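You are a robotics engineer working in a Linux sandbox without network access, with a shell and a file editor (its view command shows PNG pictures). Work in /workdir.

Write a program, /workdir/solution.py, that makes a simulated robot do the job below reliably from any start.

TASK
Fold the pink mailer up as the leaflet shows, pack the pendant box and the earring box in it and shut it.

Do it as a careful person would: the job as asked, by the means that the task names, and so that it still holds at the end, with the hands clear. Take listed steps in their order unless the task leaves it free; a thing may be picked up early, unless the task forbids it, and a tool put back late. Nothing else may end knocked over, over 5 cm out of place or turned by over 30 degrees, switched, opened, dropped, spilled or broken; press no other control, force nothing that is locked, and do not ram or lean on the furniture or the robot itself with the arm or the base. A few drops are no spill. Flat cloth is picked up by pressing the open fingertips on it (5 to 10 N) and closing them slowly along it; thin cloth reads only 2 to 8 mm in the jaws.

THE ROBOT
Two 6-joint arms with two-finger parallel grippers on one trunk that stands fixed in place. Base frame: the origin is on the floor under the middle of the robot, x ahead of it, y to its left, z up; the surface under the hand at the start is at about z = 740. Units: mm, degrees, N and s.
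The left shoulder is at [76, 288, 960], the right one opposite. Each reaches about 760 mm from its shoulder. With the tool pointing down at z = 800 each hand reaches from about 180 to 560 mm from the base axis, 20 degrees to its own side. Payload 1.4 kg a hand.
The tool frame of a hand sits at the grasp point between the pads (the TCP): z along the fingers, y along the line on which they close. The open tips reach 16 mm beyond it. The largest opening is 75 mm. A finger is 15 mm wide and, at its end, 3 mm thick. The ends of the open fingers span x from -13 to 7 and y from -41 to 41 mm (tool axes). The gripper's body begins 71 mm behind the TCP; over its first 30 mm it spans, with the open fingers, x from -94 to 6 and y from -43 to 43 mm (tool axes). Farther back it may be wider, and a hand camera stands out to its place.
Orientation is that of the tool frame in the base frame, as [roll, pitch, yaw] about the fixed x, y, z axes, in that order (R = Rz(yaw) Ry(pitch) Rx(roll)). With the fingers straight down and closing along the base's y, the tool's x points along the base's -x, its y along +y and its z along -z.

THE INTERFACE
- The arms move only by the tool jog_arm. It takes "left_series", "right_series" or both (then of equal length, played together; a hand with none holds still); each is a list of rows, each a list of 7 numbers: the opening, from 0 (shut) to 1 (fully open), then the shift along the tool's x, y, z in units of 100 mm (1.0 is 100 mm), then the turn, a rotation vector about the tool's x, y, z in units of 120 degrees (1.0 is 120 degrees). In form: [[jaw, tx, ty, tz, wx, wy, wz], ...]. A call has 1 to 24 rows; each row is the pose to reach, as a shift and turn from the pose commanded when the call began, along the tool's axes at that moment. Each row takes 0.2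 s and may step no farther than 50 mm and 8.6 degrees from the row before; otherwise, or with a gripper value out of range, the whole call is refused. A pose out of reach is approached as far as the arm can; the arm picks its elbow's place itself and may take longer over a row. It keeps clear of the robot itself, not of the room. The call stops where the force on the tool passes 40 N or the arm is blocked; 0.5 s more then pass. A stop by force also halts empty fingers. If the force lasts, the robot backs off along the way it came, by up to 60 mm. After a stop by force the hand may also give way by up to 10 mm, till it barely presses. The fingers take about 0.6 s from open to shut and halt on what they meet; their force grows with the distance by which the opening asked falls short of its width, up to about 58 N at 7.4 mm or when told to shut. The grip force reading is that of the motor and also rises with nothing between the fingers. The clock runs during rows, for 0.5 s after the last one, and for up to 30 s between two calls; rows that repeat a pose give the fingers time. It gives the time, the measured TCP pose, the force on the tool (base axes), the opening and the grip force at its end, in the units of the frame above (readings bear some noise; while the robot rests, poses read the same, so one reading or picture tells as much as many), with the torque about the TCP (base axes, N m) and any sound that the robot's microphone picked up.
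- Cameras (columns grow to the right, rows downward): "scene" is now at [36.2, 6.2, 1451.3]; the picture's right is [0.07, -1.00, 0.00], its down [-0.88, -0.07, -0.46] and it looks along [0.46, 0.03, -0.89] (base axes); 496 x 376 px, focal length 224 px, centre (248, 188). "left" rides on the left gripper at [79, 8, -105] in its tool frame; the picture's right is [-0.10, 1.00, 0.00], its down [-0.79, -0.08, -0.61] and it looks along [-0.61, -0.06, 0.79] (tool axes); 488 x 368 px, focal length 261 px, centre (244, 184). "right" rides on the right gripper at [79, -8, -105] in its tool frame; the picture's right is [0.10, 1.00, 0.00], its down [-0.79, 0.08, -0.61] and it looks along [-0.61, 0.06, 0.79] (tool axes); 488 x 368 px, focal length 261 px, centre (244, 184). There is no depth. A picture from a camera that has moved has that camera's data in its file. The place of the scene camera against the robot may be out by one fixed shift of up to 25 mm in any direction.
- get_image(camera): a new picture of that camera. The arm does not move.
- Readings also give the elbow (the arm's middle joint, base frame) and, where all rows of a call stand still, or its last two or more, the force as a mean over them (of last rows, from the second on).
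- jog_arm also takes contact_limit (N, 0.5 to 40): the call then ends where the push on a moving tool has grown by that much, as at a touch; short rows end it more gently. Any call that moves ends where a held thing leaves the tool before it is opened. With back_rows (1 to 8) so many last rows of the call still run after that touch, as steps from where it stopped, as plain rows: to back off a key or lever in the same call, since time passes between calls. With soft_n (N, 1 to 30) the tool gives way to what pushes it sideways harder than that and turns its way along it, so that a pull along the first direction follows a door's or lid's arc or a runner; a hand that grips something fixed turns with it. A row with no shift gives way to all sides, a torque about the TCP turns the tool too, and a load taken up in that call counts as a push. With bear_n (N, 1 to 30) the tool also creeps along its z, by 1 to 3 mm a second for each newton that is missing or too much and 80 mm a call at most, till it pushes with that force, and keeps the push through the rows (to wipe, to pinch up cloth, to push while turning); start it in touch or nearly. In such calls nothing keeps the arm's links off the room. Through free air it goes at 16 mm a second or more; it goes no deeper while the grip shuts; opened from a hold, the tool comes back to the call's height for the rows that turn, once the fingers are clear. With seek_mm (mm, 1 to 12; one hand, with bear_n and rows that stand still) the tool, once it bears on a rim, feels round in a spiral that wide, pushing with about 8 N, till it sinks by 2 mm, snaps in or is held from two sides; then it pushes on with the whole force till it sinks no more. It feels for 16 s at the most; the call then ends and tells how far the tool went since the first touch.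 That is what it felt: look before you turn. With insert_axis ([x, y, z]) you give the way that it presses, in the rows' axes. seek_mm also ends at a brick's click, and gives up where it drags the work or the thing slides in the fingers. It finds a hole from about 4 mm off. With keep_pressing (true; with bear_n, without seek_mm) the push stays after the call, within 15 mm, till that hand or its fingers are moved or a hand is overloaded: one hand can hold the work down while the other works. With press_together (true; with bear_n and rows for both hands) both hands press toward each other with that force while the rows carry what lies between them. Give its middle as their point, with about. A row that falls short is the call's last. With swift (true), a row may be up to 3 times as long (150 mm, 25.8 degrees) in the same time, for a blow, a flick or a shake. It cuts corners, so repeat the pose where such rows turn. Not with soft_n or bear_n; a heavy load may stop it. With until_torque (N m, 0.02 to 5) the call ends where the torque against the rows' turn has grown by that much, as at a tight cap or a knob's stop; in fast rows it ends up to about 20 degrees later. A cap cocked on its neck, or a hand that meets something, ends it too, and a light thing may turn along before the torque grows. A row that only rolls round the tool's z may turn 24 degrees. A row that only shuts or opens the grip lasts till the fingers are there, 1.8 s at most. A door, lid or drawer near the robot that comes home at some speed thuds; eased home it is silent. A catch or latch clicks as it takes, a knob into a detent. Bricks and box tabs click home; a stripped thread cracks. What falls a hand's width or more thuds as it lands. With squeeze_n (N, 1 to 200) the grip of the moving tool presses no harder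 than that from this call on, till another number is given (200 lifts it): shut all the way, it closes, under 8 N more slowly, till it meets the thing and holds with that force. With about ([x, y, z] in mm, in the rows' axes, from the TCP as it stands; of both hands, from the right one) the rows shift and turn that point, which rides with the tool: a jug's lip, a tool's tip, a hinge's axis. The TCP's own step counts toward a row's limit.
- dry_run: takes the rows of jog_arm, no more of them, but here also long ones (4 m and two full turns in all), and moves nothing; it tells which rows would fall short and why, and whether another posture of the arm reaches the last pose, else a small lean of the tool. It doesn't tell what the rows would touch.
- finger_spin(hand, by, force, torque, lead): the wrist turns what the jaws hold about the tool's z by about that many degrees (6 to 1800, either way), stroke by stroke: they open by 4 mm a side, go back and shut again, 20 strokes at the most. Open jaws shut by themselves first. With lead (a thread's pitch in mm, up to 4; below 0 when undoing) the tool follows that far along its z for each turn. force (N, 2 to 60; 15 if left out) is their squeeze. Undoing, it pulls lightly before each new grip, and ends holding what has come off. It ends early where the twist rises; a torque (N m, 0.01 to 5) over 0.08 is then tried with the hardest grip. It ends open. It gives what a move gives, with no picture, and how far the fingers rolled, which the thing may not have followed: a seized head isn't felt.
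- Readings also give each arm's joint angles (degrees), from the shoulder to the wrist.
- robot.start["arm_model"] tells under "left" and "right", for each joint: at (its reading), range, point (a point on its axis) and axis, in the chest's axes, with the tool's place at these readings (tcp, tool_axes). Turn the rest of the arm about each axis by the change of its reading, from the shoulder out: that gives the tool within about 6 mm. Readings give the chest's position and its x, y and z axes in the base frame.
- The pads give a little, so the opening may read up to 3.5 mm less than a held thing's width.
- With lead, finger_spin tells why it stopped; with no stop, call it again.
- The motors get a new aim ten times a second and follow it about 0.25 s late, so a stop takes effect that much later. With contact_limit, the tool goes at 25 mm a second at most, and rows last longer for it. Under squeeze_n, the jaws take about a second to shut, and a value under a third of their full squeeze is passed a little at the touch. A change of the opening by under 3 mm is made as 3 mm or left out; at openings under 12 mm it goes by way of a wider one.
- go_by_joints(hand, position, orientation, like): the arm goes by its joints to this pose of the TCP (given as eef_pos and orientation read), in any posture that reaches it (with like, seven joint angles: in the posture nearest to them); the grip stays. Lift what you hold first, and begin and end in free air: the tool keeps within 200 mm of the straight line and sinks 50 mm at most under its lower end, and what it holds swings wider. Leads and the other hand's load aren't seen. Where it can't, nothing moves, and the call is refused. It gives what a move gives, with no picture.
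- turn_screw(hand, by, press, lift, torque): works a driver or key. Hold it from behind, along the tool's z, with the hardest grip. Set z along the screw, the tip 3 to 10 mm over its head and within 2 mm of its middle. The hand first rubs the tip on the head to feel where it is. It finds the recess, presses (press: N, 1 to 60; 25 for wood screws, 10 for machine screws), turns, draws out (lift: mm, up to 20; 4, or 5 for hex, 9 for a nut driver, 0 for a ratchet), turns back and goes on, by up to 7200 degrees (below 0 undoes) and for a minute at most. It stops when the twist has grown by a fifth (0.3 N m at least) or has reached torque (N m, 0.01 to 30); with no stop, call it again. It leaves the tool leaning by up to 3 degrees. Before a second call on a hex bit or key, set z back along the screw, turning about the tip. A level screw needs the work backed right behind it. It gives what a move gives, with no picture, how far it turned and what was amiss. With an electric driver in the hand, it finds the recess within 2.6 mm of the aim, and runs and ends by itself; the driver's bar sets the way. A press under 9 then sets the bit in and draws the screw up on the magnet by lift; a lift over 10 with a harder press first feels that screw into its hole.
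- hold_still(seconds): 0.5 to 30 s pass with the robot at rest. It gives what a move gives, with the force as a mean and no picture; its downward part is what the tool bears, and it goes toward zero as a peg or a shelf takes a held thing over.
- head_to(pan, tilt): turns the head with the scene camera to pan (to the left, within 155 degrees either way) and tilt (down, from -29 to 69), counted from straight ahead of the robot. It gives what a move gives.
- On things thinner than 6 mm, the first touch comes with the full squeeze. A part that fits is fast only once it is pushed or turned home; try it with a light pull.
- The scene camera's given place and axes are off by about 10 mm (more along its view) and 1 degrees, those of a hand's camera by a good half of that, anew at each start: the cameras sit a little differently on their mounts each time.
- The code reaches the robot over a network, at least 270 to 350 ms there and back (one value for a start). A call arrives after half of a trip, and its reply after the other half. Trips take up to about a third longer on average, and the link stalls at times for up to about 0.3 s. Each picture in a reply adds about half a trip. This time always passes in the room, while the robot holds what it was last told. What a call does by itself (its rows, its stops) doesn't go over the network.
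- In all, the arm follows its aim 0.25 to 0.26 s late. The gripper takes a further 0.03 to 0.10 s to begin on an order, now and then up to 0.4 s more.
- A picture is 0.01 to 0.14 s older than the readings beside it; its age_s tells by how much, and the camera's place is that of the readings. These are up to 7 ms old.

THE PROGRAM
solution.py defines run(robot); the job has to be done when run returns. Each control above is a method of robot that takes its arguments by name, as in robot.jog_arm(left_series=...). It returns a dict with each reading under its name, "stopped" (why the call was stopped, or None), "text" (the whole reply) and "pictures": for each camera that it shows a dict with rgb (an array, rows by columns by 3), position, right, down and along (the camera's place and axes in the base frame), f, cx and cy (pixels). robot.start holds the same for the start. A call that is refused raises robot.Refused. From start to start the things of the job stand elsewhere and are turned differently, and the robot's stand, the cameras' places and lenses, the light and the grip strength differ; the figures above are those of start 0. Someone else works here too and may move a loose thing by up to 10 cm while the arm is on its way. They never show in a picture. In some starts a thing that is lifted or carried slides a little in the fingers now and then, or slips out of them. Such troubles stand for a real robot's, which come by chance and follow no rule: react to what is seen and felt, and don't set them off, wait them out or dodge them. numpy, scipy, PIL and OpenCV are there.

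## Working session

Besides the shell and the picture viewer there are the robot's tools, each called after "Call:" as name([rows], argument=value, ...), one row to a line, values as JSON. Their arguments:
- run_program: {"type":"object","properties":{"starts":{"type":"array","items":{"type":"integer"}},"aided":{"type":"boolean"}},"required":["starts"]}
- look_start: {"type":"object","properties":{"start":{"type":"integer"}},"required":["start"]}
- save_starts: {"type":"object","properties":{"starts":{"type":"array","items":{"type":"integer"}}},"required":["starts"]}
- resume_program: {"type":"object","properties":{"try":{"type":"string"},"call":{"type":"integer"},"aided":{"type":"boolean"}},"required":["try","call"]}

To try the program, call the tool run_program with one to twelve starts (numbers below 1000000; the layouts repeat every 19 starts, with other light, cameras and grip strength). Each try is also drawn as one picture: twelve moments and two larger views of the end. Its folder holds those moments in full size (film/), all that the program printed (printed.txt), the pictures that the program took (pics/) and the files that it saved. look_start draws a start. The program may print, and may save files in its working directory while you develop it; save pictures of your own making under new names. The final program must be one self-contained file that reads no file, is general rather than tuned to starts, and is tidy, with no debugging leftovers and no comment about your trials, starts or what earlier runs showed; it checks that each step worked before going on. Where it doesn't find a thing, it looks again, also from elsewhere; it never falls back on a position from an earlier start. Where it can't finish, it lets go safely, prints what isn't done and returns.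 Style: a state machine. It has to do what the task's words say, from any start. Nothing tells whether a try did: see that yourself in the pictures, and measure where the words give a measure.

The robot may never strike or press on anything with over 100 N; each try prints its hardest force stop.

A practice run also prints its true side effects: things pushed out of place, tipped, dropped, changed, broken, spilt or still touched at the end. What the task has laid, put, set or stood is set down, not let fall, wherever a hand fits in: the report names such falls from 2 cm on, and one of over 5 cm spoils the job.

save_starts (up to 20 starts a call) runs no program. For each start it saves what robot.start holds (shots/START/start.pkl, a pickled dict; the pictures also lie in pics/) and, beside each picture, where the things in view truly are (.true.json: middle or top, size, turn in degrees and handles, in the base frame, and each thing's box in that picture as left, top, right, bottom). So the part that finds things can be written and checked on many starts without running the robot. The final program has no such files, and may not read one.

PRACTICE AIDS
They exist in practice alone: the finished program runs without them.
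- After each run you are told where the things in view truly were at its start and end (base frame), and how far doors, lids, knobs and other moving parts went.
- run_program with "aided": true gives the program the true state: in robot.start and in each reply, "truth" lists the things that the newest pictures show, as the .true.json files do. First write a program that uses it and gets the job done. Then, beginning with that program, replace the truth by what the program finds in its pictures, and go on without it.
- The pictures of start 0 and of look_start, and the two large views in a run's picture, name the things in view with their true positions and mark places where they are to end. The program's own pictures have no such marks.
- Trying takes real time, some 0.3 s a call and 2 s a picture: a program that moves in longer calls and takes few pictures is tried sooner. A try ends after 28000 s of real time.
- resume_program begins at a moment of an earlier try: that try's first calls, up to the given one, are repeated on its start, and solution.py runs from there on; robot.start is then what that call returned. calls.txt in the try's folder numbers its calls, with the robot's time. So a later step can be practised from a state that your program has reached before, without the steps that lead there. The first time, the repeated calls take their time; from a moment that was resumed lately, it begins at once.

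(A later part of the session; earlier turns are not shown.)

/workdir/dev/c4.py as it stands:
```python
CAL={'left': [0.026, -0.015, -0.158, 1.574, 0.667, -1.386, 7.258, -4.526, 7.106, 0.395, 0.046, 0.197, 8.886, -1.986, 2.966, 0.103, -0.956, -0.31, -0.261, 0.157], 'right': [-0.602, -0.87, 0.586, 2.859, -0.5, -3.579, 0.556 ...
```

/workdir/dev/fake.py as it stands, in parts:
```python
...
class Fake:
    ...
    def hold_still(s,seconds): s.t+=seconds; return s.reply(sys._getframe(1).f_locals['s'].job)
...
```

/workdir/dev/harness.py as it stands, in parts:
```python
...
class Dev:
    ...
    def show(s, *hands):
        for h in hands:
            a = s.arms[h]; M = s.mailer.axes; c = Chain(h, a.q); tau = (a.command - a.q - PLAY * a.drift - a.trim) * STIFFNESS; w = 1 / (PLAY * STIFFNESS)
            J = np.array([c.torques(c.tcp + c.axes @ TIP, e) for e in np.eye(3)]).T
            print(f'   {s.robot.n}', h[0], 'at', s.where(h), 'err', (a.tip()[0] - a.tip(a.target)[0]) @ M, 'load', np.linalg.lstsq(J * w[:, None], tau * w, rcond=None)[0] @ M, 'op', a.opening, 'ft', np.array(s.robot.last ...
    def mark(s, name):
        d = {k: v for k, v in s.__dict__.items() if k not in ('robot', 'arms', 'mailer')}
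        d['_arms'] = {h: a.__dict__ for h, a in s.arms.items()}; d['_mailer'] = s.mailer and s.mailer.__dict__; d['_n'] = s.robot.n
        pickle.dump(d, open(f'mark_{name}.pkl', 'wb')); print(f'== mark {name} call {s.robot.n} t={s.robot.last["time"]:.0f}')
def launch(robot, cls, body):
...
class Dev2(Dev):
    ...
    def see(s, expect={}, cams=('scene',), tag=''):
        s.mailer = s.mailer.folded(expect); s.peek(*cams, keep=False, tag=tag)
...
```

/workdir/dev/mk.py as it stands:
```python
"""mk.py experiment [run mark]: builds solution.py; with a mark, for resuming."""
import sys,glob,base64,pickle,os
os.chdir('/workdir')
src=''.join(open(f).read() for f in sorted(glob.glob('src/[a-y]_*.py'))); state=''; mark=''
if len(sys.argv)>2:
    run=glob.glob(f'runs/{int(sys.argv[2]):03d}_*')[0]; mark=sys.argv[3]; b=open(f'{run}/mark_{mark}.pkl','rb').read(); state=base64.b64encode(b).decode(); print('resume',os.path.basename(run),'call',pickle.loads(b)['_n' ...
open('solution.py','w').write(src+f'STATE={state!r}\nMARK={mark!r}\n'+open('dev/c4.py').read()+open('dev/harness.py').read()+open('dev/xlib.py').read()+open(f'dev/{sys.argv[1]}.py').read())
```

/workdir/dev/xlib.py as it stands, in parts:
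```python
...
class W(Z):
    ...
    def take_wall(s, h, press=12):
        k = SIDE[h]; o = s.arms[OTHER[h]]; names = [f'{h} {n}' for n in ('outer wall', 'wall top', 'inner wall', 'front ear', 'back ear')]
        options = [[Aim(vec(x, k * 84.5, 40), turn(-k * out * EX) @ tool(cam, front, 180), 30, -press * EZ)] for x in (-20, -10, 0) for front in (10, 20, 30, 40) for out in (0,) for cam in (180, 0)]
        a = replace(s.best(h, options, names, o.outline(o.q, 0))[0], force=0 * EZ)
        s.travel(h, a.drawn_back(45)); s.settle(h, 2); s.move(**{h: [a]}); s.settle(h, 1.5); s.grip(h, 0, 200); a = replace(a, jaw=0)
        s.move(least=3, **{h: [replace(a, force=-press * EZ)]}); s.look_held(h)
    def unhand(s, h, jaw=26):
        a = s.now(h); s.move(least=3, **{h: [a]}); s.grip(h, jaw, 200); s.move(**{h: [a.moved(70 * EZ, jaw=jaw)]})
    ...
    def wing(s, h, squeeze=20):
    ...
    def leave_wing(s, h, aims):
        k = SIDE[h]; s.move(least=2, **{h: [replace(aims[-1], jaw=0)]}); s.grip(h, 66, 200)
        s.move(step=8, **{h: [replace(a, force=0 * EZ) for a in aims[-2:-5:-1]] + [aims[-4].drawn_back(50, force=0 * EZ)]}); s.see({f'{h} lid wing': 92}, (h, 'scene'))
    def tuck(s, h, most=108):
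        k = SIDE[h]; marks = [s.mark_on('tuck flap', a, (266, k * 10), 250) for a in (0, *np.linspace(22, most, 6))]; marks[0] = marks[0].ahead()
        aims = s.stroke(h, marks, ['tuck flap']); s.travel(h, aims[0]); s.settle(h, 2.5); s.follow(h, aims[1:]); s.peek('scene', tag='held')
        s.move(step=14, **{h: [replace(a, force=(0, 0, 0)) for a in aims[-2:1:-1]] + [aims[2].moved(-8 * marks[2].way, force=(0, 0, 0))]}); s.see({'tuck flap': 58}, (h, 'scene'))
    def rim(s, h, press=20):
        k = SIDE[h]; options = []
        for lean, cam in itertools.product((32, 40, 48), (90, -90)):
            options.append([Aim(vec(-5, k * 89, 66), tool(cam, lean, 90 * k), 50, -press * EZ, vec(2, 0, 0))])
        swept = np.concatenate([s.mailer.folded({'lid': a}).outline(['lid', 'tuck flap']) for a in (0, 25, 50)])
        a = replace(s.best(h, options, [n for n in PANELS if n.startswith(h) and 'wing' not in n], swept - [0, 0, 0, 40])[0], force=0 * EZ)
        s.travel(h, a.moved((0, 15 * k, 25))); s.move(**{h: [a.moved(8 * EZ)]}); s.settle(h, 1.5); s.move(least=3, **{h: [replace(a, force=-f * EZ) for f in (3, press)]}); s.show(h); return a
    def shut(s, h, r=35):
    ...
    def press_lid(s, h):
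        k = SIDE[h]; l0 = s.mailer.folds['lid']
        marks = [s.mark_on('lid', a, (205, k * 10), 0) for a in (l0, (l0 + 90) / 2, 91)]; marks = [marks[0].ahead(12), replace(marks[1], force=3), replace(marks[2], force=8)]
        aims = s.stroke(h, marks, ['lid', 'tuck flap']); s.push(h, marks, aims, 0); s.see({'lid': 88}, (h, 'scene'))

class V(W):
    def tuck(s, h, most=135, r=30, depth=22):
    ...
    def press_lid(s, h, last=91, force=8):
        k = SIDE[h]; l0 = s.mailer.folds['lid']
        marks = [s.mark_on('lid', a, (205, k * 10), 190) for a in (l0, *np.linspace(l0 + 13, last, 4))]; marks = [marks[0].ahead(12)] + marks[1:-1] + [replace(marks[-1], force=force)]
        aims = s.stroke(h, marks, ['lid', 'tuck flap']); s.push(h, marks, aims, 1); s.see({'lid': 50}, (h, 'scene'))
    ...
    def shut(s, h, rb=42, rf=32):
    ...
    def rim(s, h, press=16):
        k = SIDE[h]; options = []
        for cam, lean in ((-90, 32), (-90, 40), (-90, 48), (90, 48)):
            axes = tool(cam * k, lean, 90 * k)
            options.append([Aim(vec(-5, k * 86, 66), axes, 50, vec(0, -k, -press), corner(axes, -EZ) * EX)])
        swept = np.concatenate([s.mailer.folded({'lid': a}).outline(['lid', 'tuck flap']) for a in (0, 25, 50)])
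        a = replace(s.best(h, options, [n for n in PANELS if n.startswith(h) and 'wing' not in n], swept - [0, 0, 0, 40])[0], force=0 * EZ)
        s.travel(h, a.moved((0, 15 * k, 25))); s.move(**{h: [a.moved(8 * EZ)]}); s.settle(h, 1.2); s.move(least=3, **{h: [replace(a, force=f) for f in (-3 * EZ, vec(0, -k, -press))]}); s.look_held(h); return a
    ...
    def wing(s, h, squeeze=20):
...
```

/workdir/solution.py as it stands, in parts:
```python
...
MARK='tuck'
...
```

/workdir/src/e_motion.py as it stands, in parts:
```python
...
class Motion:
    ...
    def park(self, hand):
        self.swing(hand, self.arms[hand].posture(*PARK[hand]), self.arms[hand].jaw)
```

```bash
cd /workdir; sed -n 230,420p dev/xlib.py; cat dev/x9.py dev/x8.py dev/x7.py
```

```text
            under = replace(s.on(h, x, 0, 0, 0, 46, 52, 44, 0, 1), force=0 * EZ).moved(8 * EZ)
            aims = [under.moved(28 * k * EY), under]
            aims += [s.on(h, x, front * sh, o, phi, 44, out, 26, .8, 1) for o, phi, out, sh in ((12, 22, 52, 0), (30, 24, 50, .3), (50, 24, 44, .6), (70, 24, 36, 1), (90, 26, 30, 1), (90, 55, 26, 1))]
            options.append(aims)
        o = s.arms[g]
        aims = s.best(h, options, names + [f'{h} front ear', f'{h} back ear'], o.outline(o.q, 0))
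        s.travel(h, aims[0].moved(20 * EZ)); s.move(**{h: aims[:1]}); s.settle(h, 2)
        held = s.now(g); s.move(least=3, **{g: [held, held.moved(22 * EZ)]}); s.settle(g, 2); s.show(g); s.peek(h, tag='lifted')
        s.move(step=8, **{h: aims[1:2]}); s.look_held(h)
        s.move(least=3, **{g: [held, replace(held, force=-press * EZ)]}); s.show(g); s.see({}, (h, g))
        s.move(step=10, **{h: aims[2:]}); s.look_held(h)
        s.move(step=12, **{h: [replace(a, force=0 * EZ) for a in (aims[-2], aims[-3], aims[-3].drawn_back(45))]})
    def drag(s, h, x, y, yaw):
        if s.arms[OTHER[h]].tip()[0][2] < 930: s.park(OTHER[h])
        aim = s.now(h); start = s.mailer
        s.move(least=3, **{h: [aim, aim.moved(10 * EZ)]})
        s.move(step=12, **{h: [s.carried(aim.moved(10 * EZ), Mailer(*p)) for p in np.linspace([start.x, start.y, start.yaw], [x, y, yaw], 5)[1:]]})
        s.mailer = Mailer(x, y, yaw, start.folds); s.move(least=3, **{h: [aim, replace(aim, force=-12 * EZ)]}); s.show(h)
    def pack(s, h, name, y):
        s.robot.get_image(camera='scene'); t = next(t for t in s.robot.truth if t['name'] == name); w = t['size'][0]
        centre = s.mailer.local(vec(*t['centre'][:2], t['centre'][2] - 9)); options = []
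        for quarter, lean in itertools.product(range(0, 4, 1 if w == t['size'][1] else 2), (26, 32, 38)):
            axes = tool(180, lean, 180); spin = turn((t['yaw'] + 90 + 90 * quarter - s.mailer.yaw) * EZ); point = corner(axes, -EZ) * EX
            put = Aim(vec(6, y, CARD + 3.5), axes, w + 4, point=point)
            options.append([Aim(centre + spin @ vec(-5, 0, 3.5), spin @ axes, OPEN, point=point), put.moved((-6, 0, 80)), put.moved(-5 * EX)])
        take, over, put = s.best(h, options)
        s.travel(h, take.moved(50 * EZ)); s.move(**{h: [take.moved(22 * EZ)]}); s.settle(h, 1.5); s.move(step=6, **{h: [take]}); s.settle(h, 1.5)
        print('grip', s.grip(h, 0, 20)); s.show(h)
        s.move(step=8, **{h: [take.moved(40 * EZ, jaw=0)]})
        s.arms[h].load = 50; s.travel(h, over.moved((-25, 0, 45), jaw=0)); s.arms[h].load = 0; s.move(**{h: [over.moved(0 * EZ, jaw=0)]}); s.settle(h, 1.5); s.look_held(h)
        s.move(step=8, **{h: [put.moved(8 * EZ, jaw=0)]}); s.settle(h, 1.5); s.move(least=3, **{h: [replace(put, jaw=0, force=-2 * EZ)]}); s.show(h)
        s.grip(h, put.jaw + 2, 200); s.move(step=8, **{h: [replace(over, jaw=put.jaw + 2)]}); s.see({}, (h, 'scene')); t = s.T[name]; print(name, s.mailer.local(np.array(t['centre'])), t['yaw'], t['tilt'])
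    def wing(s, h, squeeze=20):
        k = SIDE[h]; name = f'{h} lid wing'; o = s.arms[OTHER[h]]; options = []; w0 = s.mailer.folds[name]
        for lean, cam in itertools.product((46, 54, 62, 70), (-90,)):
            axes = tool(cam, lean, 90 * k); front = -np.sign(axes[0, 1]); aims = []
            for a, jaw, f in ((w0 - 28, 74, 0), (w0, 74, 0), (30, 74, 1.8), (60, 74, 1.9), (85, 74, 2), (105, 74, 2.1), (125, 66, 2.2)):
                m = s.mark_on(name, a, (166, k * (WING_HINGE + 38)), 0)
                aims.append(Aim(m.place, axes, jaw, f * m.way, vec(2, front * (jaw / 2 + np.interp(a, [0, 60, 110], [6, 2, 0])), 0)))
            aims.append(Aim(s.mailer.place('lid', (168, k * 44, 4)), axes, 50, point=vec(2, 0, 0)))
            options.append(aims)
        aims = s.best(h, options, [name, 'lid'], o.outline(o.q, o.jaw))
        s.travel(h, aims[0]); s.settle(h, 2.5); s.move(step=7, **{h: aims[1:5]}); s.look_held(h); s.move(step=7, **{h: aims[5:]}); s.look_held(h)
        s.grip(h, 0, squeeze); s.look_held(h); return aims
    def leave_wing(s, h, aims):
        k = SIDE[h]; s.move(least=2, **{h: [replace(aims[-1], jaw=0)]}); s.grip(h, 66, 200)
        s.move(step=8, **{h: [replace(a, force=0 * EZ) for a in aims[-2:-5:-1]] + [aims[-4].drawn_back(50, force=0 * EZ)]}); s.see({f'{h} lid wing': 92}, (h, 'scene'))
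    def tuck(s, h, most=108):
        k = SIDE[h]; marks = [s.mark_on('tuck flap', a, (266, k * 10), 250) for a in (0, *np.linspace(22, most, 6))]; marks[0] = marks[0].ahead()
        aims = s.stroke(h, marks, ['tuck flap']); s.travel(h, aims[0]); s.settle(h, 2.5); s.follow(h, aims[1:]); s.peek('scene', tag='held')
        s.move(step=14, **{h: [replace(a, force=(0, 0, 0)) for a in aims[-2:1:-1]] + [aims[2].moved(-8 * marks[2].way, force=(0, 0, 0))]}); s.see({'tuck flap': 58}, (h, 'scene'))
    def rim(s, h, press=20):
        k = SIDE[h]; options = []
        for lean, cam in itertools.product((32, 40, 48), (90, -90)):
            options.append([Aim(vec(-5, k * 89, 66), tool(cam, lean, 90 * k), 50, -press * EZ, vec(2, 0, 0))])
        swept = np.concatenate([s.mailer.folded({'lid': a}).outline(['lid', 'tuck flap']) for a in (0, 25, 50)])
        a = replace(s.best(h, options, [n for n in PANELS if n.startswith(h) and 'wing' not in n], swept - [0, 0, 0, 40])[0], force=0 * EZ)
        s.travel(h, a.moved((0, 15 * k, 25))); s.move(**{h: [a.moved(8 * EZ)]}); s.settle(h, 1.5); s.move(least=3, **{h: [replace(a, force=-f * EZ) for f in (3, press)]}); s.show(h); return a
    def shut(s, h, r=35):
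        k = SIDE[h]; l0, t0 = s.mailer.folds['lid'], s.mailer.folds['tuck flap']; marks = []
        for l, t in ((l0, t0), (l0 + 10, t0 + 14), (25, 92), (38, 108), (50, 118), (60, 118), (68, 114), (74, 108)):
            m = s.mailer.folded({'lid': l, 'tuck flap': t}); axes, shift = m.frames()['tuck flap']
            normal = 230 / r * np.interp(t, [t0, 108], [.3, 1]) * (t > t0); along = (170 * min(1, (l - l0) / 13) - normal * (r + 105 * cos(t))) / (105 * sin(t))
            marks.append(Mark(m, shift + axes @ vec(TUCK_HINGE + r, -k * 45, 0), axes[:, 2], normal)); marks[-1].along = along * axes[:, 0]
        along = [m.along for m in marks]; marks[0] = marks[0].ahead()
        aims = [replace(a, force=a.force + t) for a, t in zip(s.stroke(h, marks, ['tuck flap', 'lid', 'front wall']), along)]
        s.travel(h, aims[0]); s.settle(h, 2.5)
        for a in (aims[1:4], aims[4:5], aims[5:]): s.follow(h, a); s.peek(h, 'scene', tag='held')
        s.move(step=6, **{h: [aims[-1].moved(-20 * EX, force=0 * EZ)]}); s.see({'lid': 68, 'tuck flap': 105}, (h, 'scene'))
    def press_lid(s, h):
        k = SIDE[h]; l0 = s.mailer.folds['lid']
        marks = [s.mark_on('lid', a, (205, k * 10), 0) for a in (l0, (l0 + 90) / 2, 91)]; marks = [marks[0].ahead(12), replace(marks[1], force=3), replace(marks[2], force=8)]
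        aims = s.stroke(h, marks, ['lid', 'tuck flap']); s.push(h, marks, aims, 0); s.see({'lid': 88}, (h, 'scene'))

class V(W):
    def tuck(s, h, most=135, r=30, depth=22):
        k = SIDE[h]; name = 'tuck flap'; o = s.arms[OTHER[h]]; options = []; t0 = s.mailer.folds[name]
        axes, shift = s.mailer.frames()[name]
        for skew, flip in itertools.product((0, 12, 24, 36), (1, -1)):
            z = vec(-sin(skew), -k * cos(skew), 0); y = flip * EZ
            a = Aim(shift + axes @ vec(TUCK_HINGE + r, k * (72.8 - depth), 1.5), axes @ np.column_stack([np.cross(y, z), y, z]), 30, point=vec(0, 0, 0))
            options.append([a.drawn_back(depth + 20), a] + [replace(s.riding(a, name, {}, {name: t}), jaw=0) for t in np.linspace(t0, most, 10)[1:]])
        aims = s.best(h, options, [name, 'lid', f'{h} lid wing'], o.outline(o.q, o.jaw))
        s.travel(h, aims[0]); s.settle(h, 2); s.move(step=8, **{h: aims[1:2]}); s.grip(h, 0, 200); s.look_held(h)
        s.move(step=12, **{h: aims[2:7]}); s.show(h); s.peek('scene', tag='held')
        s.move(step=12, **{h: aims[7:]}); s.show(h); s.peek('scene', h, tag='held')
        s.move(step=12, **{h: aims[-2:-6:-1]}); s.move(least=3, **{h: [replace(aims[-5], jaw=30), aims[-5].drawn_back(depth + 25, jaw=30)]}); s.see({name: 65}, ('scene', h))
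    def press_lid(s, h, last=91, force=8):
        k = SIDE[h]; l0 = s.mailer.folds['lid']
        marks = [s.mark_on('lid', a, (205, k * 10), 190) for a in (l0, *np.linspace(l0 + 13, last, 4))]; marks = [marks[0].ahead(12)] + marks[1:-1] + [replace(marks[-1], force=force)]
        aims = s.stroke(h, marks, ['lid', 'tuck flap']); s.push(h, marks, aims, 1); s.see({'lid': 50}, (h, 'scene'))
    def span(s, l, t, rb, rf, y, side, tilt, press=0):
        m = s.mailer.folded({'lid': l, 'tuck flap': t}); b, f = m.place('lid', (TUCK_HINGE - rb, y, 0)), m.place('tuck flap', (TUCK_HINGE + rf, y, 0)); d = b - f
        axes = turn(-atan2(d[2], d[0]) * EY) @ tool(side, abs(tilt), 90 * np.sign(tilt))
        return Aim((b + f) / 2, axes, norm(d), press * m.frames()['lid'][0][:, 2], corner(axes, turn(-atan2(d[2], d[0]) * EY) @ -EZ) * EX)
    def shut(s, h, rb=42, rf=32):
        k = SIDE[h]; o = s.arms[OTHER[h]]; l0, t0 = s.mailer.folds['lid'], s.mailer.folds['tuck flap']; options = []
        for side, tilt, y in itertools.product((90, -90), (0, 12, 24, 36), (0, 20)):
            g = lambda l, t, p=0: s.span(l, t, rb, rf, k * y, side, k * tilt, p)
            options.append([g(l0, t0).drawn_back(35), g(l0 + 2, t0), g(l0 + 1, (t0 + 115) / 2), g(l0, 116), g(60, 116, 1.5), g(72, 114, 1.8)])
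        aims = s.best(h, options, ['lid', 'tuck flap'], o.outline(o.q, o.jaw)); print([a.jaw for a in aims])
        s.travel(h, aims[0]); s.settle(h, 2); s.move(step=6, **{h: aims[1:2]}); s.look_held(h)
        for a in aims[2:]: s.move(step=3, least=5, **{h: [a]}); s.show(h); s.peek(h, 'scene', tag='held')
        s.move(least=4, **{h: [replace(aims[-1], jaw=aims[-1].jaw + 14)]}); s.look_held(h)
        s.move(step=8, **{h: [aims[-1].drawn_back(45, jaw=aims[-1].jaw + 14, force=0 * EZ)]}); s.see({'lid': 68, 'tuck flap': 105}, (h, 'scene'))
    def rim(s, h, press=16):
        k = SIDE[h]; options = []
        for cam, lean in ((-90, 32), (-90, 40), (-90, 48), (90, 48)):
            axes = tool(cam * k, lean, 90 * k)
            options.append([Aim(vec(-5, k * 86, 66), axes, 50, vec(0, -k, -press), corner(axes, -EZ) * EX)])
        swept = np.concatenate([s.mailer.folded({'lid': a}).outline(['lid', 'tuck flap']) for a in (0, 25, 50)])
        a = replace(s.best(h, options, [n for n in PANELS if n.startswith(h) and 'wing' not in n], swept - [0, 0, 0, 40])[0], force=0 * EZ)
        s.travel(h, a.moved((0, 15 * k, 25))); s.move(**{h: [a.moved(8 * EZ)]}); s.settle(h, 1.2); s.move(least=3, **{h: [replace(a, force=f) for f in (-3 * EZ, vec(0, -k, -press))]}); s.look_held(h); return a
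    def rim(s, h, press=16, jaw=10):
        k = SIDE[h]; options = []
        for lean, x in itertools.product((52, 58), (-15, 0)):
            axes = tool(180, lean, 90 * k)
            options.append([Aim(vec(x, k * (89.5 - jaw * cos(lean)), 66), axes, jaw, vec(0, -3 * k, -press), vec(2, np.sign(axes[2, 1]) * jaw / 2, 0))])
        a = replace(s.best(h, options, PANELS)[0], force=0 * EZ)
        s.travel(h, a.moved((0, 22 * k, 10))); s.move(**{h: [a.moved((0, 10 * k, 4))]}); s.settle(h, 1.2)
        s.move(step=4, least=3, **{h: [a.moved((0, -3 * k, 4)), a.moved((0, -3 * k, 0), force=vec(0, -.5 * k, -3)), a.moved((0, -3 * k, 0), force=vec(0, -3 * k, -press))]}); s.show(h); s.see({}, (h, 'scene')); s.show(h); return a
    def span(s, l, t, rb, rf, y, side, tilt, press=0, push=0):
        m = s.mailer.folded({'lid': l, 'tuck flap': t}); b, f = m.place('lid', (TUCK_HINGE - rb, y, 0)), m.place('tuck flap', (TUCK_HINGE + rf, y, 0)); d = b - f
        axes = turn(-atan2(d[2], d[0]) * EY) @ tool(side, abs(tilt), 90 * np.sign(tilt)); lid = m.frames()['lid'][0]
        return Aim((b + f) / 2, axes, norm(d), press * lid[:, 2] - push * lid[:, 0], corner(axes, turn(-atan2(d[2], d[0]) * EY) @ -EZ) * EX)
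    def shut(s, h, rf=30):
        k = SIDE[h]; o = s.arms[OTHER[h]]; l0, t0 = s.mailer.folds['lid'], s.mailer.folds['tuck flap']; options = []
        for side, tilt, y in itertools.product((90, -90), (0, 12, 24, 36), (0, 20)):
            g = lambda l, t, rb, p=0, q=0: s.span(l, t, rb, rf, k * y, side, k * tilt, p, q)
            options.append([g(l0, t0, 42).drawn_back(35), g(l0 + 2, t0, 42), g(l0 + 1, (t0 + 115) / 2, 37, 0, 2), g(l0, 124, 30, 0, 2.5), g(58, 124, 30, 1.2, 2), g(70, 124, 30, 1.6, 1)])
        aims = s.best(h, options, ['lid', 'tuck flap'], o.outline(o.q, o.jaw)); print([round(a.jaw) for a in aims])
        s.travel(h, aims[0]); s.settle(h, 2); s.move(step=6, **{h: aims[1:2]}); s.grip(h, aims[1].jaw, 15); s.look_held(h)
        for a in aims[2:]: s.move(step=3, least=5, **{h: [a]}); s.show(h); s.peek(h, 'scene', tag='held')
        s.move(least=4, **{h: [replace(aims[-1], jaw=aims[-1].jaw + 20)]}); s.look_held(h)
        s.move(step=8, **{h: [aims[-1].drawn_back(45, jaw=aims[-1].jaw + 20, force=0 * EZ)]}); s.see({'lid': 68, 'tuck flap': 105}, (h, 'scene'))
    def lower_lid(s, h):
        k = SIDE[h]; l0 = s.mailer.folds['lid']
        marks = [s.mark_on('lid', a, (262, k * 10), 190, 'tuck flap') for a in (l0, *np.linspace(l0 + 13, 86, 5))]; marks[0] = marks[0].ahead(12)
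        aims = s.stroke(h, marks, ['lid', 'tuck flap']); s.push(h, marks, aims, 2); s.see({'lid': 47}, (h, 'scene'))
    def anvil(s, h, rf=32):
        k = SIDE[h]; o = s.arms[OTHER[h]]; l0, t0 = s.mailer.folds['lid'], s.mailer.folds['tuck flap']; options = []
        for side, tilt, y in itertools.product((90, -90), (0, 12, 24, 36), (0, 20)):
            g = lambda l, t, rb, p=0, q=0: s.span(l, t, rb, rf, k * y, side, k * tilt, p, q)
            flat = g(90, 0, 40); front = flat.point - np.sign(flat.axes[0, 1]) * flat.jaw / 2 * EY
            def on(l, f): m = s.mark_on('lid', l, (TUCK_HINGE + rf, k * y), 0, 'tuck flap'); return replace(flat, place=m.place, force=f * m.way, point=front)
            aims = [on(l0 - 10, 0), on(l0 + 2, 0), on(60, 1), on(75, 1.3), on(90, 2)]
            aims += [g(90, 0, 40, 14), g(88, 30, 40, 14), g(85, 54, 40, 12), g(80, 76, 38, 7, 2), g(72, 92, 36, 2, 3), g(60, 110, 33, 0, 3), g(49, 126, 30, 0, 2.5), g(58, 126, 30, 1.2, 2), g(70, 124, 30, 1.6, 1)]
            options.append(aims)
        keep = s.mailer; s.mailer = keep.folded({'lid': 90}); aims = s.best(h, options, ['lid', 'tuck flap'], o.outline(o.q, o.jaw)); s.mailer = keep; print([round(a.jaw) for a in aims])
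        s.travel(h, aims[0]); s.settle(h, 2); s.grip(h, aims[0].jaw, 30); s.move(step=8, **{h: aims[1:5]}); s.look_held(h)
        for a in aims[5:]: s.move(step=4, least=4, **{h: [a]}); s.show(h); s.peek(h, tag='held')
        s.move(least=4, **{h: [replace(aims[-1], jaw=aims[-1].jaw + 20)]}); s.look_held(h)
        s.move(step=8, **{h: [aims[-1].drawn_back(45, jaw=aims[-1].jaw + 20, force=0 * EZ)]}); s.see({'lid': 68, 'tuck flap': 105}, (h, 'scene'))
    def tuck(s, h, most=105, back=-25, r=33, depth=26):
        k = SIDE[h]; name = 'tuck flap'; o = s.arms[OTHER[h]]; options = []; t0, l0 = s.mailer.folds[name], s.mailer.folds['lid']
        axes, shift = s.mailer.frames()[name]
        for skew, flip in itertools.product((24, 32, 40, 48, 56), (1, -1)):
            z = vec(-sin(skew), -k * cos(skew), 0); y = flip * EZ
            a = Aim(shift + axes @ vec(TUCK_HINGE + r, k * (72.8 - depth), 1.5), axes @ np.column_stack([np.cross(y, z), y, z]), 30, point=vec(0, 0, 0))
            def ride(l, t, f): return replace(s.riding(a, name, {}, {name: t, 'lid': l}), jaw=0, force=-f * s.mailer.folded({'lid': l}).frames()['lid'][0][:, 2])
            options.append([a.drawn_back(depth + 20), a] + [ride(l0 + (back - l0) * u, t0 + (most - t0) * u, 3.5 * min(1, .3 + 2 * u)) for u in np.linspace(0, 1, 8)[1:]] + [ride(-15, 70, 1), ride(-8, 42, 0)])
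        aims = s.best(h, options, [name, 'lid', f'{h} lid wing'], o.outline(o.q, o.jaw))
        s.travel(h, aims[0]); s.settle(h, 2); s.move(step=8, **{h: aims[1:2]}); s.grip(h, 0, 200); s.look_held(h)
        s.move(step=12, **{h: aims[2:-2]}); s.show(h); s.peek('scene', h, tag='held')
        s.move(step=12, **{h: aims[-2:]}); s.move(least=3, **{h: [replace(aims[-1], jaw=30), aims[-1].drawn_back(depth + 25, jaw=30)]}); s.see({name: 42, 'lid': -8}, ('scene', h))
    def shut(s, h, rf=30):
        k = SIDE[h]; o = s.arms[OTHER[h]]; l0, t0 = s.mailer.folds['lid'], s.mailer.folds['tuck flap']; options = []; l1 = max(l0 + 3, 86 - t0 / 2)
        for side, tilt, y in itertools.product((90, -90), (0, 12, 24, 36), (0, 20)):
            g = lambda l, t, rb, p=0, q=0: s.span(l, t, rb, rf, k * y, side, k * tilt, p, q)
            flat = g(l1, t0 + 5, 44, 1); front = flat.point - np.sign(flat.axes[0, 1]) * flat.jaw / 2 * EY
            def on(l): return replace(flat, place=s.mark_on('lid', l, (TUCK_HINGE + rf, k * y), 0, 'tuck flap').place, force=0 * EZ, point=front)
            options.append([on(l0 - 12), on(l0), flat, g((l1 + 50) / 2, 88, 37, .5, 2), g(49, 124, 30, 0, 2.5), g(58, 124, 30, 1.2, 2), g(70, 124, 30, 1.6, 1)])
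        keep = s.mailer; s.mailer = keep.folded({'lid': 75}); aims = s.best(h, options, ['lid', 'tuck flap'], o.outline(o.q, o.jaw)); s.mailer = keep; print([round(a.jaw) for a in aims])
        s.travel(h, aims[0]); s.settle(h, 2); s.move(step=6, **{h: aims[1:3]}); s.grip(h, aims[1].jaw, 15); s.look_held(h)
        for a in aims[3:]: s.move(step=3, least=5, **{h: [a]}); s.show(h); s.peek(h, tag='held')
        s.move(least=4, **{h: [replace(aims[-1], jaw=aims[-1].jaw + 20)]}); s.look_held(h)
        s.move(step=8, **{h: [aims[-1].drawn_back(45, jaw=aims[-1].jaw + 20, force=0 * EZ)]}); s.see({'lid': 68, 'tuck flap': 105}, (h, 'scene'))
    def wing(s, h, squeeze=20):
        k = SIDE[h]; name = f'{h} lid wing'; o = s.arms[OTHER[h]]; options = []; w0 = s.mailer.folds[name]; keep = s.mailer; l0 = keep.folds['lid']
        for lean, cam, spin in itertools.product((38, 46, 54, 62), (-90,), (0, -15, 15)):
            axes = turn(spin * k * EZ) @ tool(cam, lean, 90 * k); front = -np.sign(axes[0, 1]); aims = []
            for a, jaw, f, l in ((w0 - 28, 74, 0, 0), (w0, 74, 0, 0), (20, 74, 1.8, 6), (42, 74, 1.8, 6), (64, 74, 1.9, 4), (85, 74, 2, 1), (105, 74, 2.1, 0), (125, 66, 2.2, -2)):
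                s.mailer = keep.folded({'lid': l0 + l}); m = s.mark_on(name, a, (168, k * (WING_HINGE + 40)), 0); s.mailer = keep
                aims.append(Aim(m.place, axes, jaw, f * m.way, vec(2, front * (jaw / 2 + np.interp(a, [0, 60, 110], [6, 2, 0])), 0)))
            aims.append(Aim(s.mailer.place('lid', (168, k * 44, 4)), tool(cam, lean, 90 * k), 50, point=vec(2, 0, 0)))
            options.append(aims)
        aims = s.best(h, options, [name, 'lid'], o.outline(o.q, o.jaw))
        s.travel(h, aims[0]); s.settle(h, 2.5); s.drive(h, aims[1:6]); s.look_held(h); s.drive(h, aims[6:]); s.look_held(h)
        s.grip(h, 0, squeeze); s.look_held(h); return aims
def body(s):
    go = [MARK in ('', FIRST)]
    def stage(name):
        if not go[0]: go[0] = name == MARK; return False
        if name == STOP: go[0] = False; globals()['MARK'] = 'never'
        return go[0]
    if stage('p4'):
        s.take_wall(Rr); s.drag(Rr, 435, 110, 0); s.unhand(Rr); s.park(Rr); s.see(); s.mark('p4')
    if stage('tuck'):
        s.take_wall(L); s.tuck(Rr); s.mark('tuck')
    if stage('rwing'):
        a = s.wing(Rr); s.leave_wing(Rr, a); s.mark('rwing')
    if stage('lwing'):
        s.unhand(L); s.park(L); s.see(); s.rim(Rr); a = s.wing(L); s.leave_wing(L, a); s.mark('lwing')
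    if stage('lid'):
        s.press_lid(L, 84, 1.9); s.show(Rr); s.mark('lid')
    if stage('shut'):
        s.shut(L); s.show(Rr); s.mark('shut')
    if stage('press'):
        s.press_lid(L); s.park(L); s.unhand(Rr, 20); s.park(Rr); s.see(); s.robot.hold_still(seconds=30); s.see(); s.mark('press')
FIRST, STOP = 'pack', ''
def run(robot): launch(robot, V, body)
def body(s):
    go = [MARK in ('', FIRST)]
    def stage(name):
        if not go[0]: go[0] = name == MARK; return False
        if name == STOP: go[0] = False; globals()['MARK'] = 'never'
        return go[0]
    if stage('latch'):
        s.latch(Rr); s.see(cams=(Rr,)); s.mark('latch')
    if stage('take'):
        s.take_wall(Rr); s.unhand(L); s.park(L); s.see(cams=('scene', L)); s.mark('take')
    if stage('wb'):
        s.wing_back(L); s.mark('wb')
    if stage('lears'):
        s.ears(L); s.mark('lears')
    if stage('p3'):
        s.drag(Rr, 380, 130, 0); s.see({}, (Rr, 'scene')); s.mark('p3')
    if stage('lraise'):
        s.raise_wall(L); s.see({'left outer wall': 46, 'left wall top': 11, 'left inner wall': 11}, (L, 'scene')); s.mark('lraise')
    if stage('lroll'):
        assert s.mailer.folds['left outer wall'] > 25
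        s.roll(L); s.mark('lroll')
    if stage('llatch'):
        s.latch(L); s.park(L); s.unhand(Rr); s.park(Rr); s.see(cams=('scene', L, Rr)); s.mark('llatch')
FIRST, STOP = 'roll', ''
def run(robot): launch(robot, W, body)
def body(s):
    go = [MARK in ('', FIRST)]
    def stage(name):
        if not go[0]: go[0] = name == MARK; return False
        if name == STOP: go[0] = False; globals()['MARK'] = 'never'
        return go[0]
    if stage('b3'):
        s.overfold(L, 'back wall', [(150, 60), (130, 45), (112, 35)] + [(109, 25)] * 4, ['lid', 'back wall', 'left lid wing', 'left back ear'], [(x, -143) for x in (-10, 10)]); s.mark('b3')
    if stage('clasp'):
        s.clasp(L); s.see({'front wall': 89}, (L, 'scene')); s.mark('clasp')
    if stage('ears'):
        s.ears(Rr); s.mark('ears')
    if stage('nudge'):
        assert min(s.mailer.folds[f'right {k} ear'] for k in ('front', 'back')) > 75
        s.nudge(Rr, 'back wall'); s.mark('nudge')
    if stage('raise'):
        s.raise_wall(Rr); s.see({}, (Rr, 'scene')); s.mark('raise')
    if stage('roll'):
        assert s.mailer.folds['right outer wall'] > 25
        s.roll(Rr); s.mark('roll')
FIRST, STOP = 'f2', ''
def run(robot): launch(robot, Z, body)
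```

```bash
cd /workdir; cat dev/x3.py
```

```text
class X(Strokes, Dev2):
    def lift(s, h, wing, edge, wall, force, squeeze, places, skews, twists, depth=25):
        k = SIDE[h]; options = []
        def folds(a): return {wing: 40, wall: a, **({'lid': 6 * min(1, a / 13)} if wall == 'back wall' else {})}
        def ride(aim, a, twist):
            r = s.riding(aim, wing, {wing: 40}, folds(a))
            return replace(r, jaw=0, axes=r.axes @ turn(twist * a / 90 * EY), force=force * s.mailer.folded(folds(a)).frames()[wing][0][:, 2])
        for skew, twist in itertools.product(skews, twists):
            aims = s.scoop(wing, edge, depth, 40, tool(180, 50, 90 * k) @ turn(skew * EY))
            options.append(aims + [ride(aims[-1], a, twist) for a in (13, 30, 50, 70, 96)])
        aims = s.best(h, options, [wing])
        card = np.concatenate([s.standing(s.mailer.folded({wall: a})) for a in (60, 98)])
        hold = s.hold(OTHER[h], s.holding(OTHER[h], places, card, s.swept(h, aims[2::2])))
        s.slip_under(h, aims[:4]); s.grip(h, 0, squeeze); s.look_held(h)
        s.move(step=10, **{h: aims[4:7]}); s.show(h); s.peek(h, 'scene')
        s.move(step=10, **{h: aims[7:]}); s.show(h); s.peek(h, 'scene')
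        rest = replace(aims[6], force=(0, 0, 0))
        s.move(**{h: [replace(aims[7], force=(0, 0, 0)), rest]}); s.move(least=3, **{h: [replace(rest, jaw=40), rest.drawn_back(50, jaw=40)]})
        s.let_go(OTHER[h], hold)
    def clasp(s, h):
        k = SIDE[h]; options = []; up = s.mailer.folded({'front wall': 90})
        for y, lean, cam in itertools.product((25, 35, 45), (0, 10, 20, 30, 40), (90, -90)):
            axes = tool(cam, lean, 90 * k); way = np.sign(axes[0, 1]); tip = corner(axes, -EZ) * EX
            options.append([Aim(vec(x, k * y, CARD), axes, jaw, point=tip + way * jaw / 2 * EY) for x, jaw in ((-48, 66), (-51, 3))])
        others = balls(s.mailer.world(sheet(vec(-100, 0, 60), 200 * EX, 200 * EZ, 20)), -10)
        wide, shut = s.best(h, options, ['front wall'], others)
        s.travel(h, wide.moved(70 * EZ)); s.move(**{h: [wide.moved(5 * EZ)]}); s.settle(h, 2)
        s.move(least=3, **{h: [replace(wide, force=-4 * EZ)]}); s.show(h)
        s.move(step=2.5, **{h: [replace(shut, force=-4 * EZ)]}); s.grip(h, 0, 40); s.show(h)
        s.move(least=3, **{h: [replace(shut, jaw=0, force=-16 * EZ)]}); s.show(h)
    def now(s, h):
        tip, axes = s.arms[h].tip(s.arms[h].target)
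        return Aim(s.mailer.local(tip), s.mailer.axes.T @ axes, s.arms[h].jaw)
    def drag(s, h, x, y, yaw):
        aim = s.now(h); off = s.where(h) - aim.place; start = s.mailer; aim = aim.moved(off * [1, 1, 0])
        s.move(least=2, **{h: [replace(aim, force=-2 * EZ)]})
        s.move(step=10, **{h: [s.carried(replace(aim, force=-2 * EZ), Mailer(*p)) for p in np.linspace([start.x, start.y, start.yaw], [x, y, yaw], 5)[1:]]})
        s.mailer = Mailer(x, y, yaw, start.folds); s.move(least=3, **{h: [replace(aim, force=-16 * EZ)]}); s.show(h)
    def on(s, h, x, front, o, phi, r, out, jaw, force, finger):
        k = SIDE[h]; names = [f'{h} {n}' for n in ('outer wall', 'wall top', 'inner wall')]
        axes, shift = s.mailer.folded(dict(zip(names, (o, phi / 2, phi / 2)))).frames()[names[2]]
        return Aim(shift + axes @ vec(x, k * (INNER_HINGE + r), 0), turn(-k * out * EX) @ tool(180, front, 180), jaw, force * axes[:, 2], vec(2, finger * k * jaw / 2, 0))
    def raise_wall(s, h):
        k = SIDE[h]; names = [f'{h} {n}' for n in ('outer wall', 'wall top', 'inner wall')]; options = []
        for x, front in itertools.product((-10, 0), (20, 26, 32, 38)):
            aims = s.scoop(names[2], (x, k * WALL_END), 20, 20, tool(180, 52, 90 * k))[:2]
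            aims += [s.on(h, x, front * sh, o, phi, 44, out, 26, .8, 1) for o, phi, out, sh in ((0, 18, 52, 0), (12, 22, 52, 0), (30, 24, 50, .3), (50, 24, 44, .6), (70, 24, 36, 1), (90, 26, 30, 1), (90, 55, 26, 1))]
            options.append(aims)
        o = s.arms[OTHER[h]]
        aims = s.best(h, options, names + [f'{h} front ear', f'{h} back ear'], o.outline(o.q, 0))
        s.slip_under(h, aims[:4]); s.look_held(h)
        s.move(step=10, **{h: aims[4:]}); s.look_held(h)
        s.move(step=12, **{h: [replace(a, force=0 * EZ) for a in (aims[-2], aims[-3], aims[-3].drawn_back(45))]})
    def roll(s, h):
        k = SIDE[h]; names = [f'{h} {n}' for n in ('outer wall', 'wall top', 'inner wall')]; options = []
        o0, phi0 = s.mailer.folds[names[0]], s.mailer.folds[names[1]] + s.mailer.folds[names[2]]
        for x, front in itertools.product((-10, 0), (30, 36)):
            aims = [s.on(h, x, front, o, phi, 42, out, 74, f, -1) for o, phi, out, f in ((o0 - 12, phi0, 20, 0), (o0 + 10, phi0, 20, .8), (90, phi0 + 12, 15, 1), (90, 65, 8, 1.7), (90, 90, 0, 2), (90, 112, 0, 2), (90, 135, 0, 2))]
            aims += [Aim(vec(x, k * 84.5, 26), tool(180, front, 180), 70, point=vec(2, 0, 0))]
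            options.append(aims)
        o = s.arms[OTHER[h]]
        aims = s.best(h, options, names + [f'{h} front ear', f'{h} back ear'], o.outline(o.q, 0))
        s.travel(h, aims[0]); s.move(step=8, **{h: aims[1:5]}); s.look_held(h)
        s.move(step=6, **{h: aims[5:]}); s.look_held(h)
        s.grip(h, 0, 16); s.look_held(h)
        s.mailer = s.mailer.folded(dict.fromkeys(names, 90))
    def both_ears(s, h):
        k = SIDE[h]; o = s.arms[OTHER[h]]; options = []; b0 = s.mailer.folds['back wall']; keep = s.mailer
        def top(name, wall, angle, r):
            hgt = np.interp(r, [0, 25.6, 50.3], [115.2, 113.6, 99.3]) * (1 if 'back' in name else -1)
            return keep.folded({wall: angle, name: 90}).place(name, (hgt, k * (EAR_HINGE + r), 1.5))
        def aim(b, rf, rb, lean, **kw):
            f, p = top(f'{h} front ear', 'front wall', 92, rf), top(f'{h} back ear', 'back wall', b, rb); d = p - f
            return Aim((f + p) / 2, turn(-atan2(d[2], d[0]) * EY) @ tool(90 * k, lean, 90 * k), norm(d) - 4, point=vec(6, 0, -13), **kw)
        for rf, rb, lean in itertools.product((10, 20, 30, 40), (30, 36), (50, 56, 62)):
            options.append([aim(b0, rf, rb, lean), aim(85, rf, rb, lean), aim(93, rf, rb, lean)])
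        s.mailer = keep.folded({'back wall': 92})
        aims = s.best(h, options, [f'{h} front ear', f'{h} back ear', 'front wall'], o.outline(o.q, 0)); s.mailer = keep
        print([a.jaw for a in aims])
        s.travel(h, aims[0].moved(25 * EZ)); s.move(**{h: [aims[0].moved(5 * EZ)]}); s.settle(h, 1.5)
        s.move(least=3, **{h: [replace(aims[0], force=-7 * EZ)]}); s.look_held(h)
        s.move(step=1.5, **{h: [replace(a, force=-10 * EZ) for a in aims[1:]]}); s.look_held(h)
        s.move(least=3, **{h: [replace(aims[-1], force=-18 * EZ)]}); s.look_held(h)
    def push(s, h, marks, aims, rest, more=()):
        s.travel(h, aims[0]); s.settle(h, 2.5)
        s.move(step=7, **{h: aims[1:]}); s.show(h); s.peek(h, 'scene', tag='held')
        for f in more:
            s.move(least=3, **{h: [replace(aims[-1], force=f * marks[-1].way)]}); s.show(h); s.peek(h, 'scene', tag=f'held {f}')
        s.move(step=14, **{h: [replace(a, force=(0, 0, 0)) for a in aims[-2:rest:-1]] + [aims[rest].moved(-8 * marks[rest].way, force=(0, 0, 0))]})
def body(s):
    go = [not MARK]
    def stage(name):
        if not go[0]: go[0] = name == MARK; return False
        stage.last = name; return True
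    if stage('p1'):
        s.begin(); s.carry(305, 240, 0, (78, 135)); s.see(); s.mark('p1')
    if stage('wing'):
        s.park(Rr)
        s.hook(L, [(180, 131.3)], 90); s.see({'left lid wing': 11}, (L, 'scene')); s.mark('wing')
    if stage('b1'):
        s.park(L); s.lift(L, 'left lid wing', (180, 131.3), 'back wall', 2, 5, [(x, y) for x in (-50, -35) for y in (-45, -20, 0)], (-35, -25, -15, -5), (30, 45, 60, 75)); s.see({'back wall': 48, 'left lid wing': 18}, (L, Rr, 'scene')); s.park(L); s.mark('b1')
    if stage('b2'):
        b = s.mailer.folds['back wall']; assert b > 25
        wall = lambda a: np.interp(a, [130, 160], [140, 500])
        marks = [s.mark_on('back wall', a, p, wall(a), 'lid') for a, p in ((b, (175, 68)), (b + 15, (170, 65)), (75, (150, 55)), (95, (125, 40)), (115, (108, 30)), (135, (108, 25)), (157, (108, 25)))]
        marks[0] = marks[0].ahead(); aims = s.plan(L, marks, ['lid', 'back wall', 'left lid wing', 'left back ear'])
        hold = s.hold(Rr, s.holding(Rr, [(0, -y) for y in (175, 185)], np.concatenate([s.standing(m.mailer) for m in marks]), s.swept(L, aims)))
        s.push(L, marks, aims, 1, (12, 15)); s.mailer = s.mailer.folded({'back wall': 87}); s.park(L); s.let_go(Rr, hold); s.park(Rr); s.see(cams=('scene', L)); s.mark('b2')
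    if stage('p2'):
        s.carry(420, 240, 0, (0, WALL_END)); s.see(); s.mark('p2')
    if stage('w1'):
        s.park(Rr); s.hook(L, [(0, -WALL_END), (-28.5, -222)], -90); s.see({'right inner wall': 6}, (L, 'scene')); s.mark('w1')
    if stage('f1'):
        s.hook(L, [(-80, -135)], -90); s.see({'right front ear': 11}, (L, 'scene')); s.mark('f1')
    if stage('f2'):
        assert s.mailer.folds['right front ear'] > 6
        s.park(L); s.lift(Rr, 'right front ear', (-104, -130), 'front wall', 4, 20, [(x, y) for x in (-5, 5) for y in (45, 20, 0)], (-30, -15, 0), (-30, -45, -60, -75), 35)
        s.see({'front wall': 45, 'right front ear': 18}, (L, Rr, 'scene')); s.park(L); s.park(Rr); s.mark('f2')
    if stage('clasp'):
        s.clasp(L); s.see({'front wall': 90}, (L, 'scene')); s.mark('clasp')
    if stage('ears'):
        for n, x in (('right back ear', 73), ('right front ear', -80)):
            b = s.mailer.folds[n]
            marks = [s.mark_on(n, a, (x, -124), 35) for a in (b, *np.linspace(b + 15, 164, 10))]
            marks[0] = marks[0].ahead(); aims = s.plan(Rr, marks, [n], s.arms[L].outline(s.arms[L].q, 0))
            s.push(Rr, marks, aims, -6); s.see({n: 85}, (Rr, 'scene'))
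        s.park(Rr); s.mark('ears')
    if stage('e'):
        s.both_ears(Rr); s.see({'back wall': 91}, (Rr, 'scene'))
        a = s.now(L); s.move(least=2, left=[a]); s.grip(L, 24, 200); s.move(left=[a.moved(70 * EZ, jaw=24)]); s.park(L); s.see({}, (Rr, 'scene')); s.mark('e')
def run(robot): launch(robot, X, body)
```

```bash
cd /workdir; cat > dev/x9.py <<'E'
def body(s):
    go = [MARK in ('', FIRST)]
    def stage(name):
        if not go[0]: go[0] = name == MARK; return False
        if name == STOP: go[0] = False; globals()['MARK'] = 'never'
        return go[0]
    if stage('rwing'):
        s.take_wall(L); a = s.wing(Rr); s.leave_wing(Rr, a); s.mark('rwing')
    if stage('lwing'):
        s.unhand(L); s.park(L); s.see(); s.rim(Rr); a = s.wing(L); s.leave_wing(L, a); s.mark('lwing')
    if stage('tuck'):
        s.tuck(L, 120, -30); s.show(Rr); s.mark('tuck')
    if stage('lid'):
        s.press_lid(L, 84, 1.9); s.show(Rr); s.mark('lid')
    if stage('shut'):
        s.shut(L); s.show(Rr); s.mark('shut')
    if stage('press'):
        s.press_lid(L); s.park(L); s.unhand(Rr, 20); s.park(Rr); s.see(); s.robot.hold_still(seconds=30); s.see(); s.mark('press')
FIRST, STOP = 'p4', ''
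def run(robot): launch(robot, V, body)
E
sed -i "/print(f'    lag/d" src/e_motion.py
python3 dev/mk.py x9 73 p4 && python3 dev/fake.py; grep -E "plan|Error|Trouble" /tmp/out.txt
```

```text
resume 073_start4 call 373
FAILED ~^^^^^^^^^^^^^
  File "solution.py", line 1336, in tuck
    aims = s.best(h, options, [name, 'lid', f'{h} lid wing'], o.outline(o.q, o.jaw))
  File "solution.py", line 685, in best
    raise Trouble(f"the {hand} hand has no room for its stroke")
sol.Trouble: the left hand has no room for its stroke

fake end 38 calls 74 s
plan l cost 1.5 c180 l30 t180 | jm 44@0 table 83@0 body 90@0 card 22@0 arm 309@0 [-10. 84.5 40. ]
plan r cost 7.9 c255 l54 t255 c270 l54 t270 | jm 43@8 table 98@3 body 123@8 card 5@8 arm 79@7 [ 75.8 -111.9 115. ]
plan r cost 3.7 c180 l52 t270 | jm 41@0 table 80@0 body 121@0 card 35@0 arm 303@0 [-15. -83.3 66. ]
plan l cost 12.2 c285 l46 t105 c270 l46 t90 | jm 11@7 table 106@3 body 117@0 card 2@8 arm 113@7 [77.5 110.8 115. ]
plan l cost inf c271 l66 t90 c262 l67 t95 c245 l71 t105 c226 l80 t112 c205 l90 t114 c248 l70 t104 | jm -2@0 table 66@8 body 113@8 card 35@8 arm 106@8 [58. 88.8 221.5]
Traceback (most recent call last): File "solution.py", line 921, in launch try: body(job) ~~~~^^^^^ File "solution.py", line 1375, in body s.tuck(L, 120, -30); s.show(Rr); s.mark('tuck') ~~~~~~^^^^^^^^^^^^^ File "solution.py", line 1336, in tuck aims = s.best(h, options, [name, 'lid', f'{h} lid wing'], o.outline(o.q, o.jaw)) File "solution.py", line 685, in best raise Trouble(f"the {hand} hand has no room for its stroke") sol.Trouble: the left hand has no room for its stroke
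```

```bash
cd /workdir; cat > dev/x9.py <<'E'
def body(s):
    go = [MARK in ('', FIRST)]
    def stage(name):
        if not go[0]: go[0] = name == MARK; return False
        if name == STOP: go[0] = False; globals()['MARK'] = 'never'
        return go[0]
    if stage('lwing'):
        s.take_wall(Rr); a = s.wing(L); s.leave_wing(L, a); s.mark('lwing')
    if stage('rwing'):
        s.unhand(Rr); s.park(Rr); s.see(); s.rim(L); a = s.wing(Rr); s.leave_wing(Rr, a); s.mark('rwing')
    if stage('tuck'):
        s.tuck(Rr, 120, -30); s.show(L); s.mark('tuck')
    if stage('lid'):
        s.press_lid(Rr, 84, 1.9); s.show(L); s.mark('lid')
    if stage('shut'):
        s.shut(Rr); s.show(L); s.mark('shut')
    if stage('press'):
        s.press_lid(Rr); s.park(Rr); s.unhand(L, 20); s.park(L); s.see(); s.robot.hold_still(seconds=30); s.see(); s.mark('press')
FIRST, STOP = 'p4', ''
def run(robot): launch(robot, V, body)
E
python3 dev/mk.py x9 73 p4 && python3 dev/fake.py; grep -E "plan|Error|Trouble" /tmp/out.txt
```

```text
resume 073_start4 call 373
FAILED ^^^^^^^^^^^^^
  File "solution.py", line 1336, in tuck
    aims = s.best(h, options, [name, 'lid', f'{h} lid wing'], o.outline(o.q, o.jaw))
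  File "solution.py", line 685, in best
    raise Trouble(f"the {hand} hand has no room for its stroke")
sol.Trouble: the right hand has no room for its stroke

fake end 39 calls 80 s
plan r cost 2.3 c180 l30 t180 | jm 59@0 table 83@0 body 92@0 card 21@0 arm 222@0 [-10. -84.5 40. ]
plan l cost 12.2 c285 l46 t105 c270 l46 t90 | jm 11@7 table 106@3 body 117@0 card 2@8 arm 64@8 [77.5 110.8 115. ]
plan l cost 0.9 c180 l52 t90 | jm 35@0 table 80@0 body 122@0 card 35@0 arm 445@0 [-15. 83.3 66. ]
plan r cost 7.9 c255 l54 t255 c270 l54 t270 | jm 43@8 table 98@3 body 123@8 card 5@8 arm 125@7 [ 75.8 -111.9 115. ]
plan r cost inf c269 l66 t270 c278 l67 t265 c295 l71 t255 c314 l80 t248 c335 l90 t246 c292 l70 t256 | jm 2@8 table 69@8 body 63@7 card 30@8 arm 135@7 [58. -88.8 221.5]
Traceback (most recent call last): File "solution.py", line 921, in launch try: body(job) ~~~~^^^^^ File "solution.py", line 1375, in body s.tuck(Rr, 120, -30); s.show(L); s.mark('tuck') ~~~~~~^^^^^^^^^^^^^^ File "solution.py", line 1336, in tuck aims = s.best(h, options, [name, 'lid', f'{h} lid wing'], o.outline(o.q, o.jaw)) File "solution.py", line 685, in best raise Trouble(f"the {hand} hand has no room for its stroke") sol.Trouble: the right hand has no room for its stroke
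```

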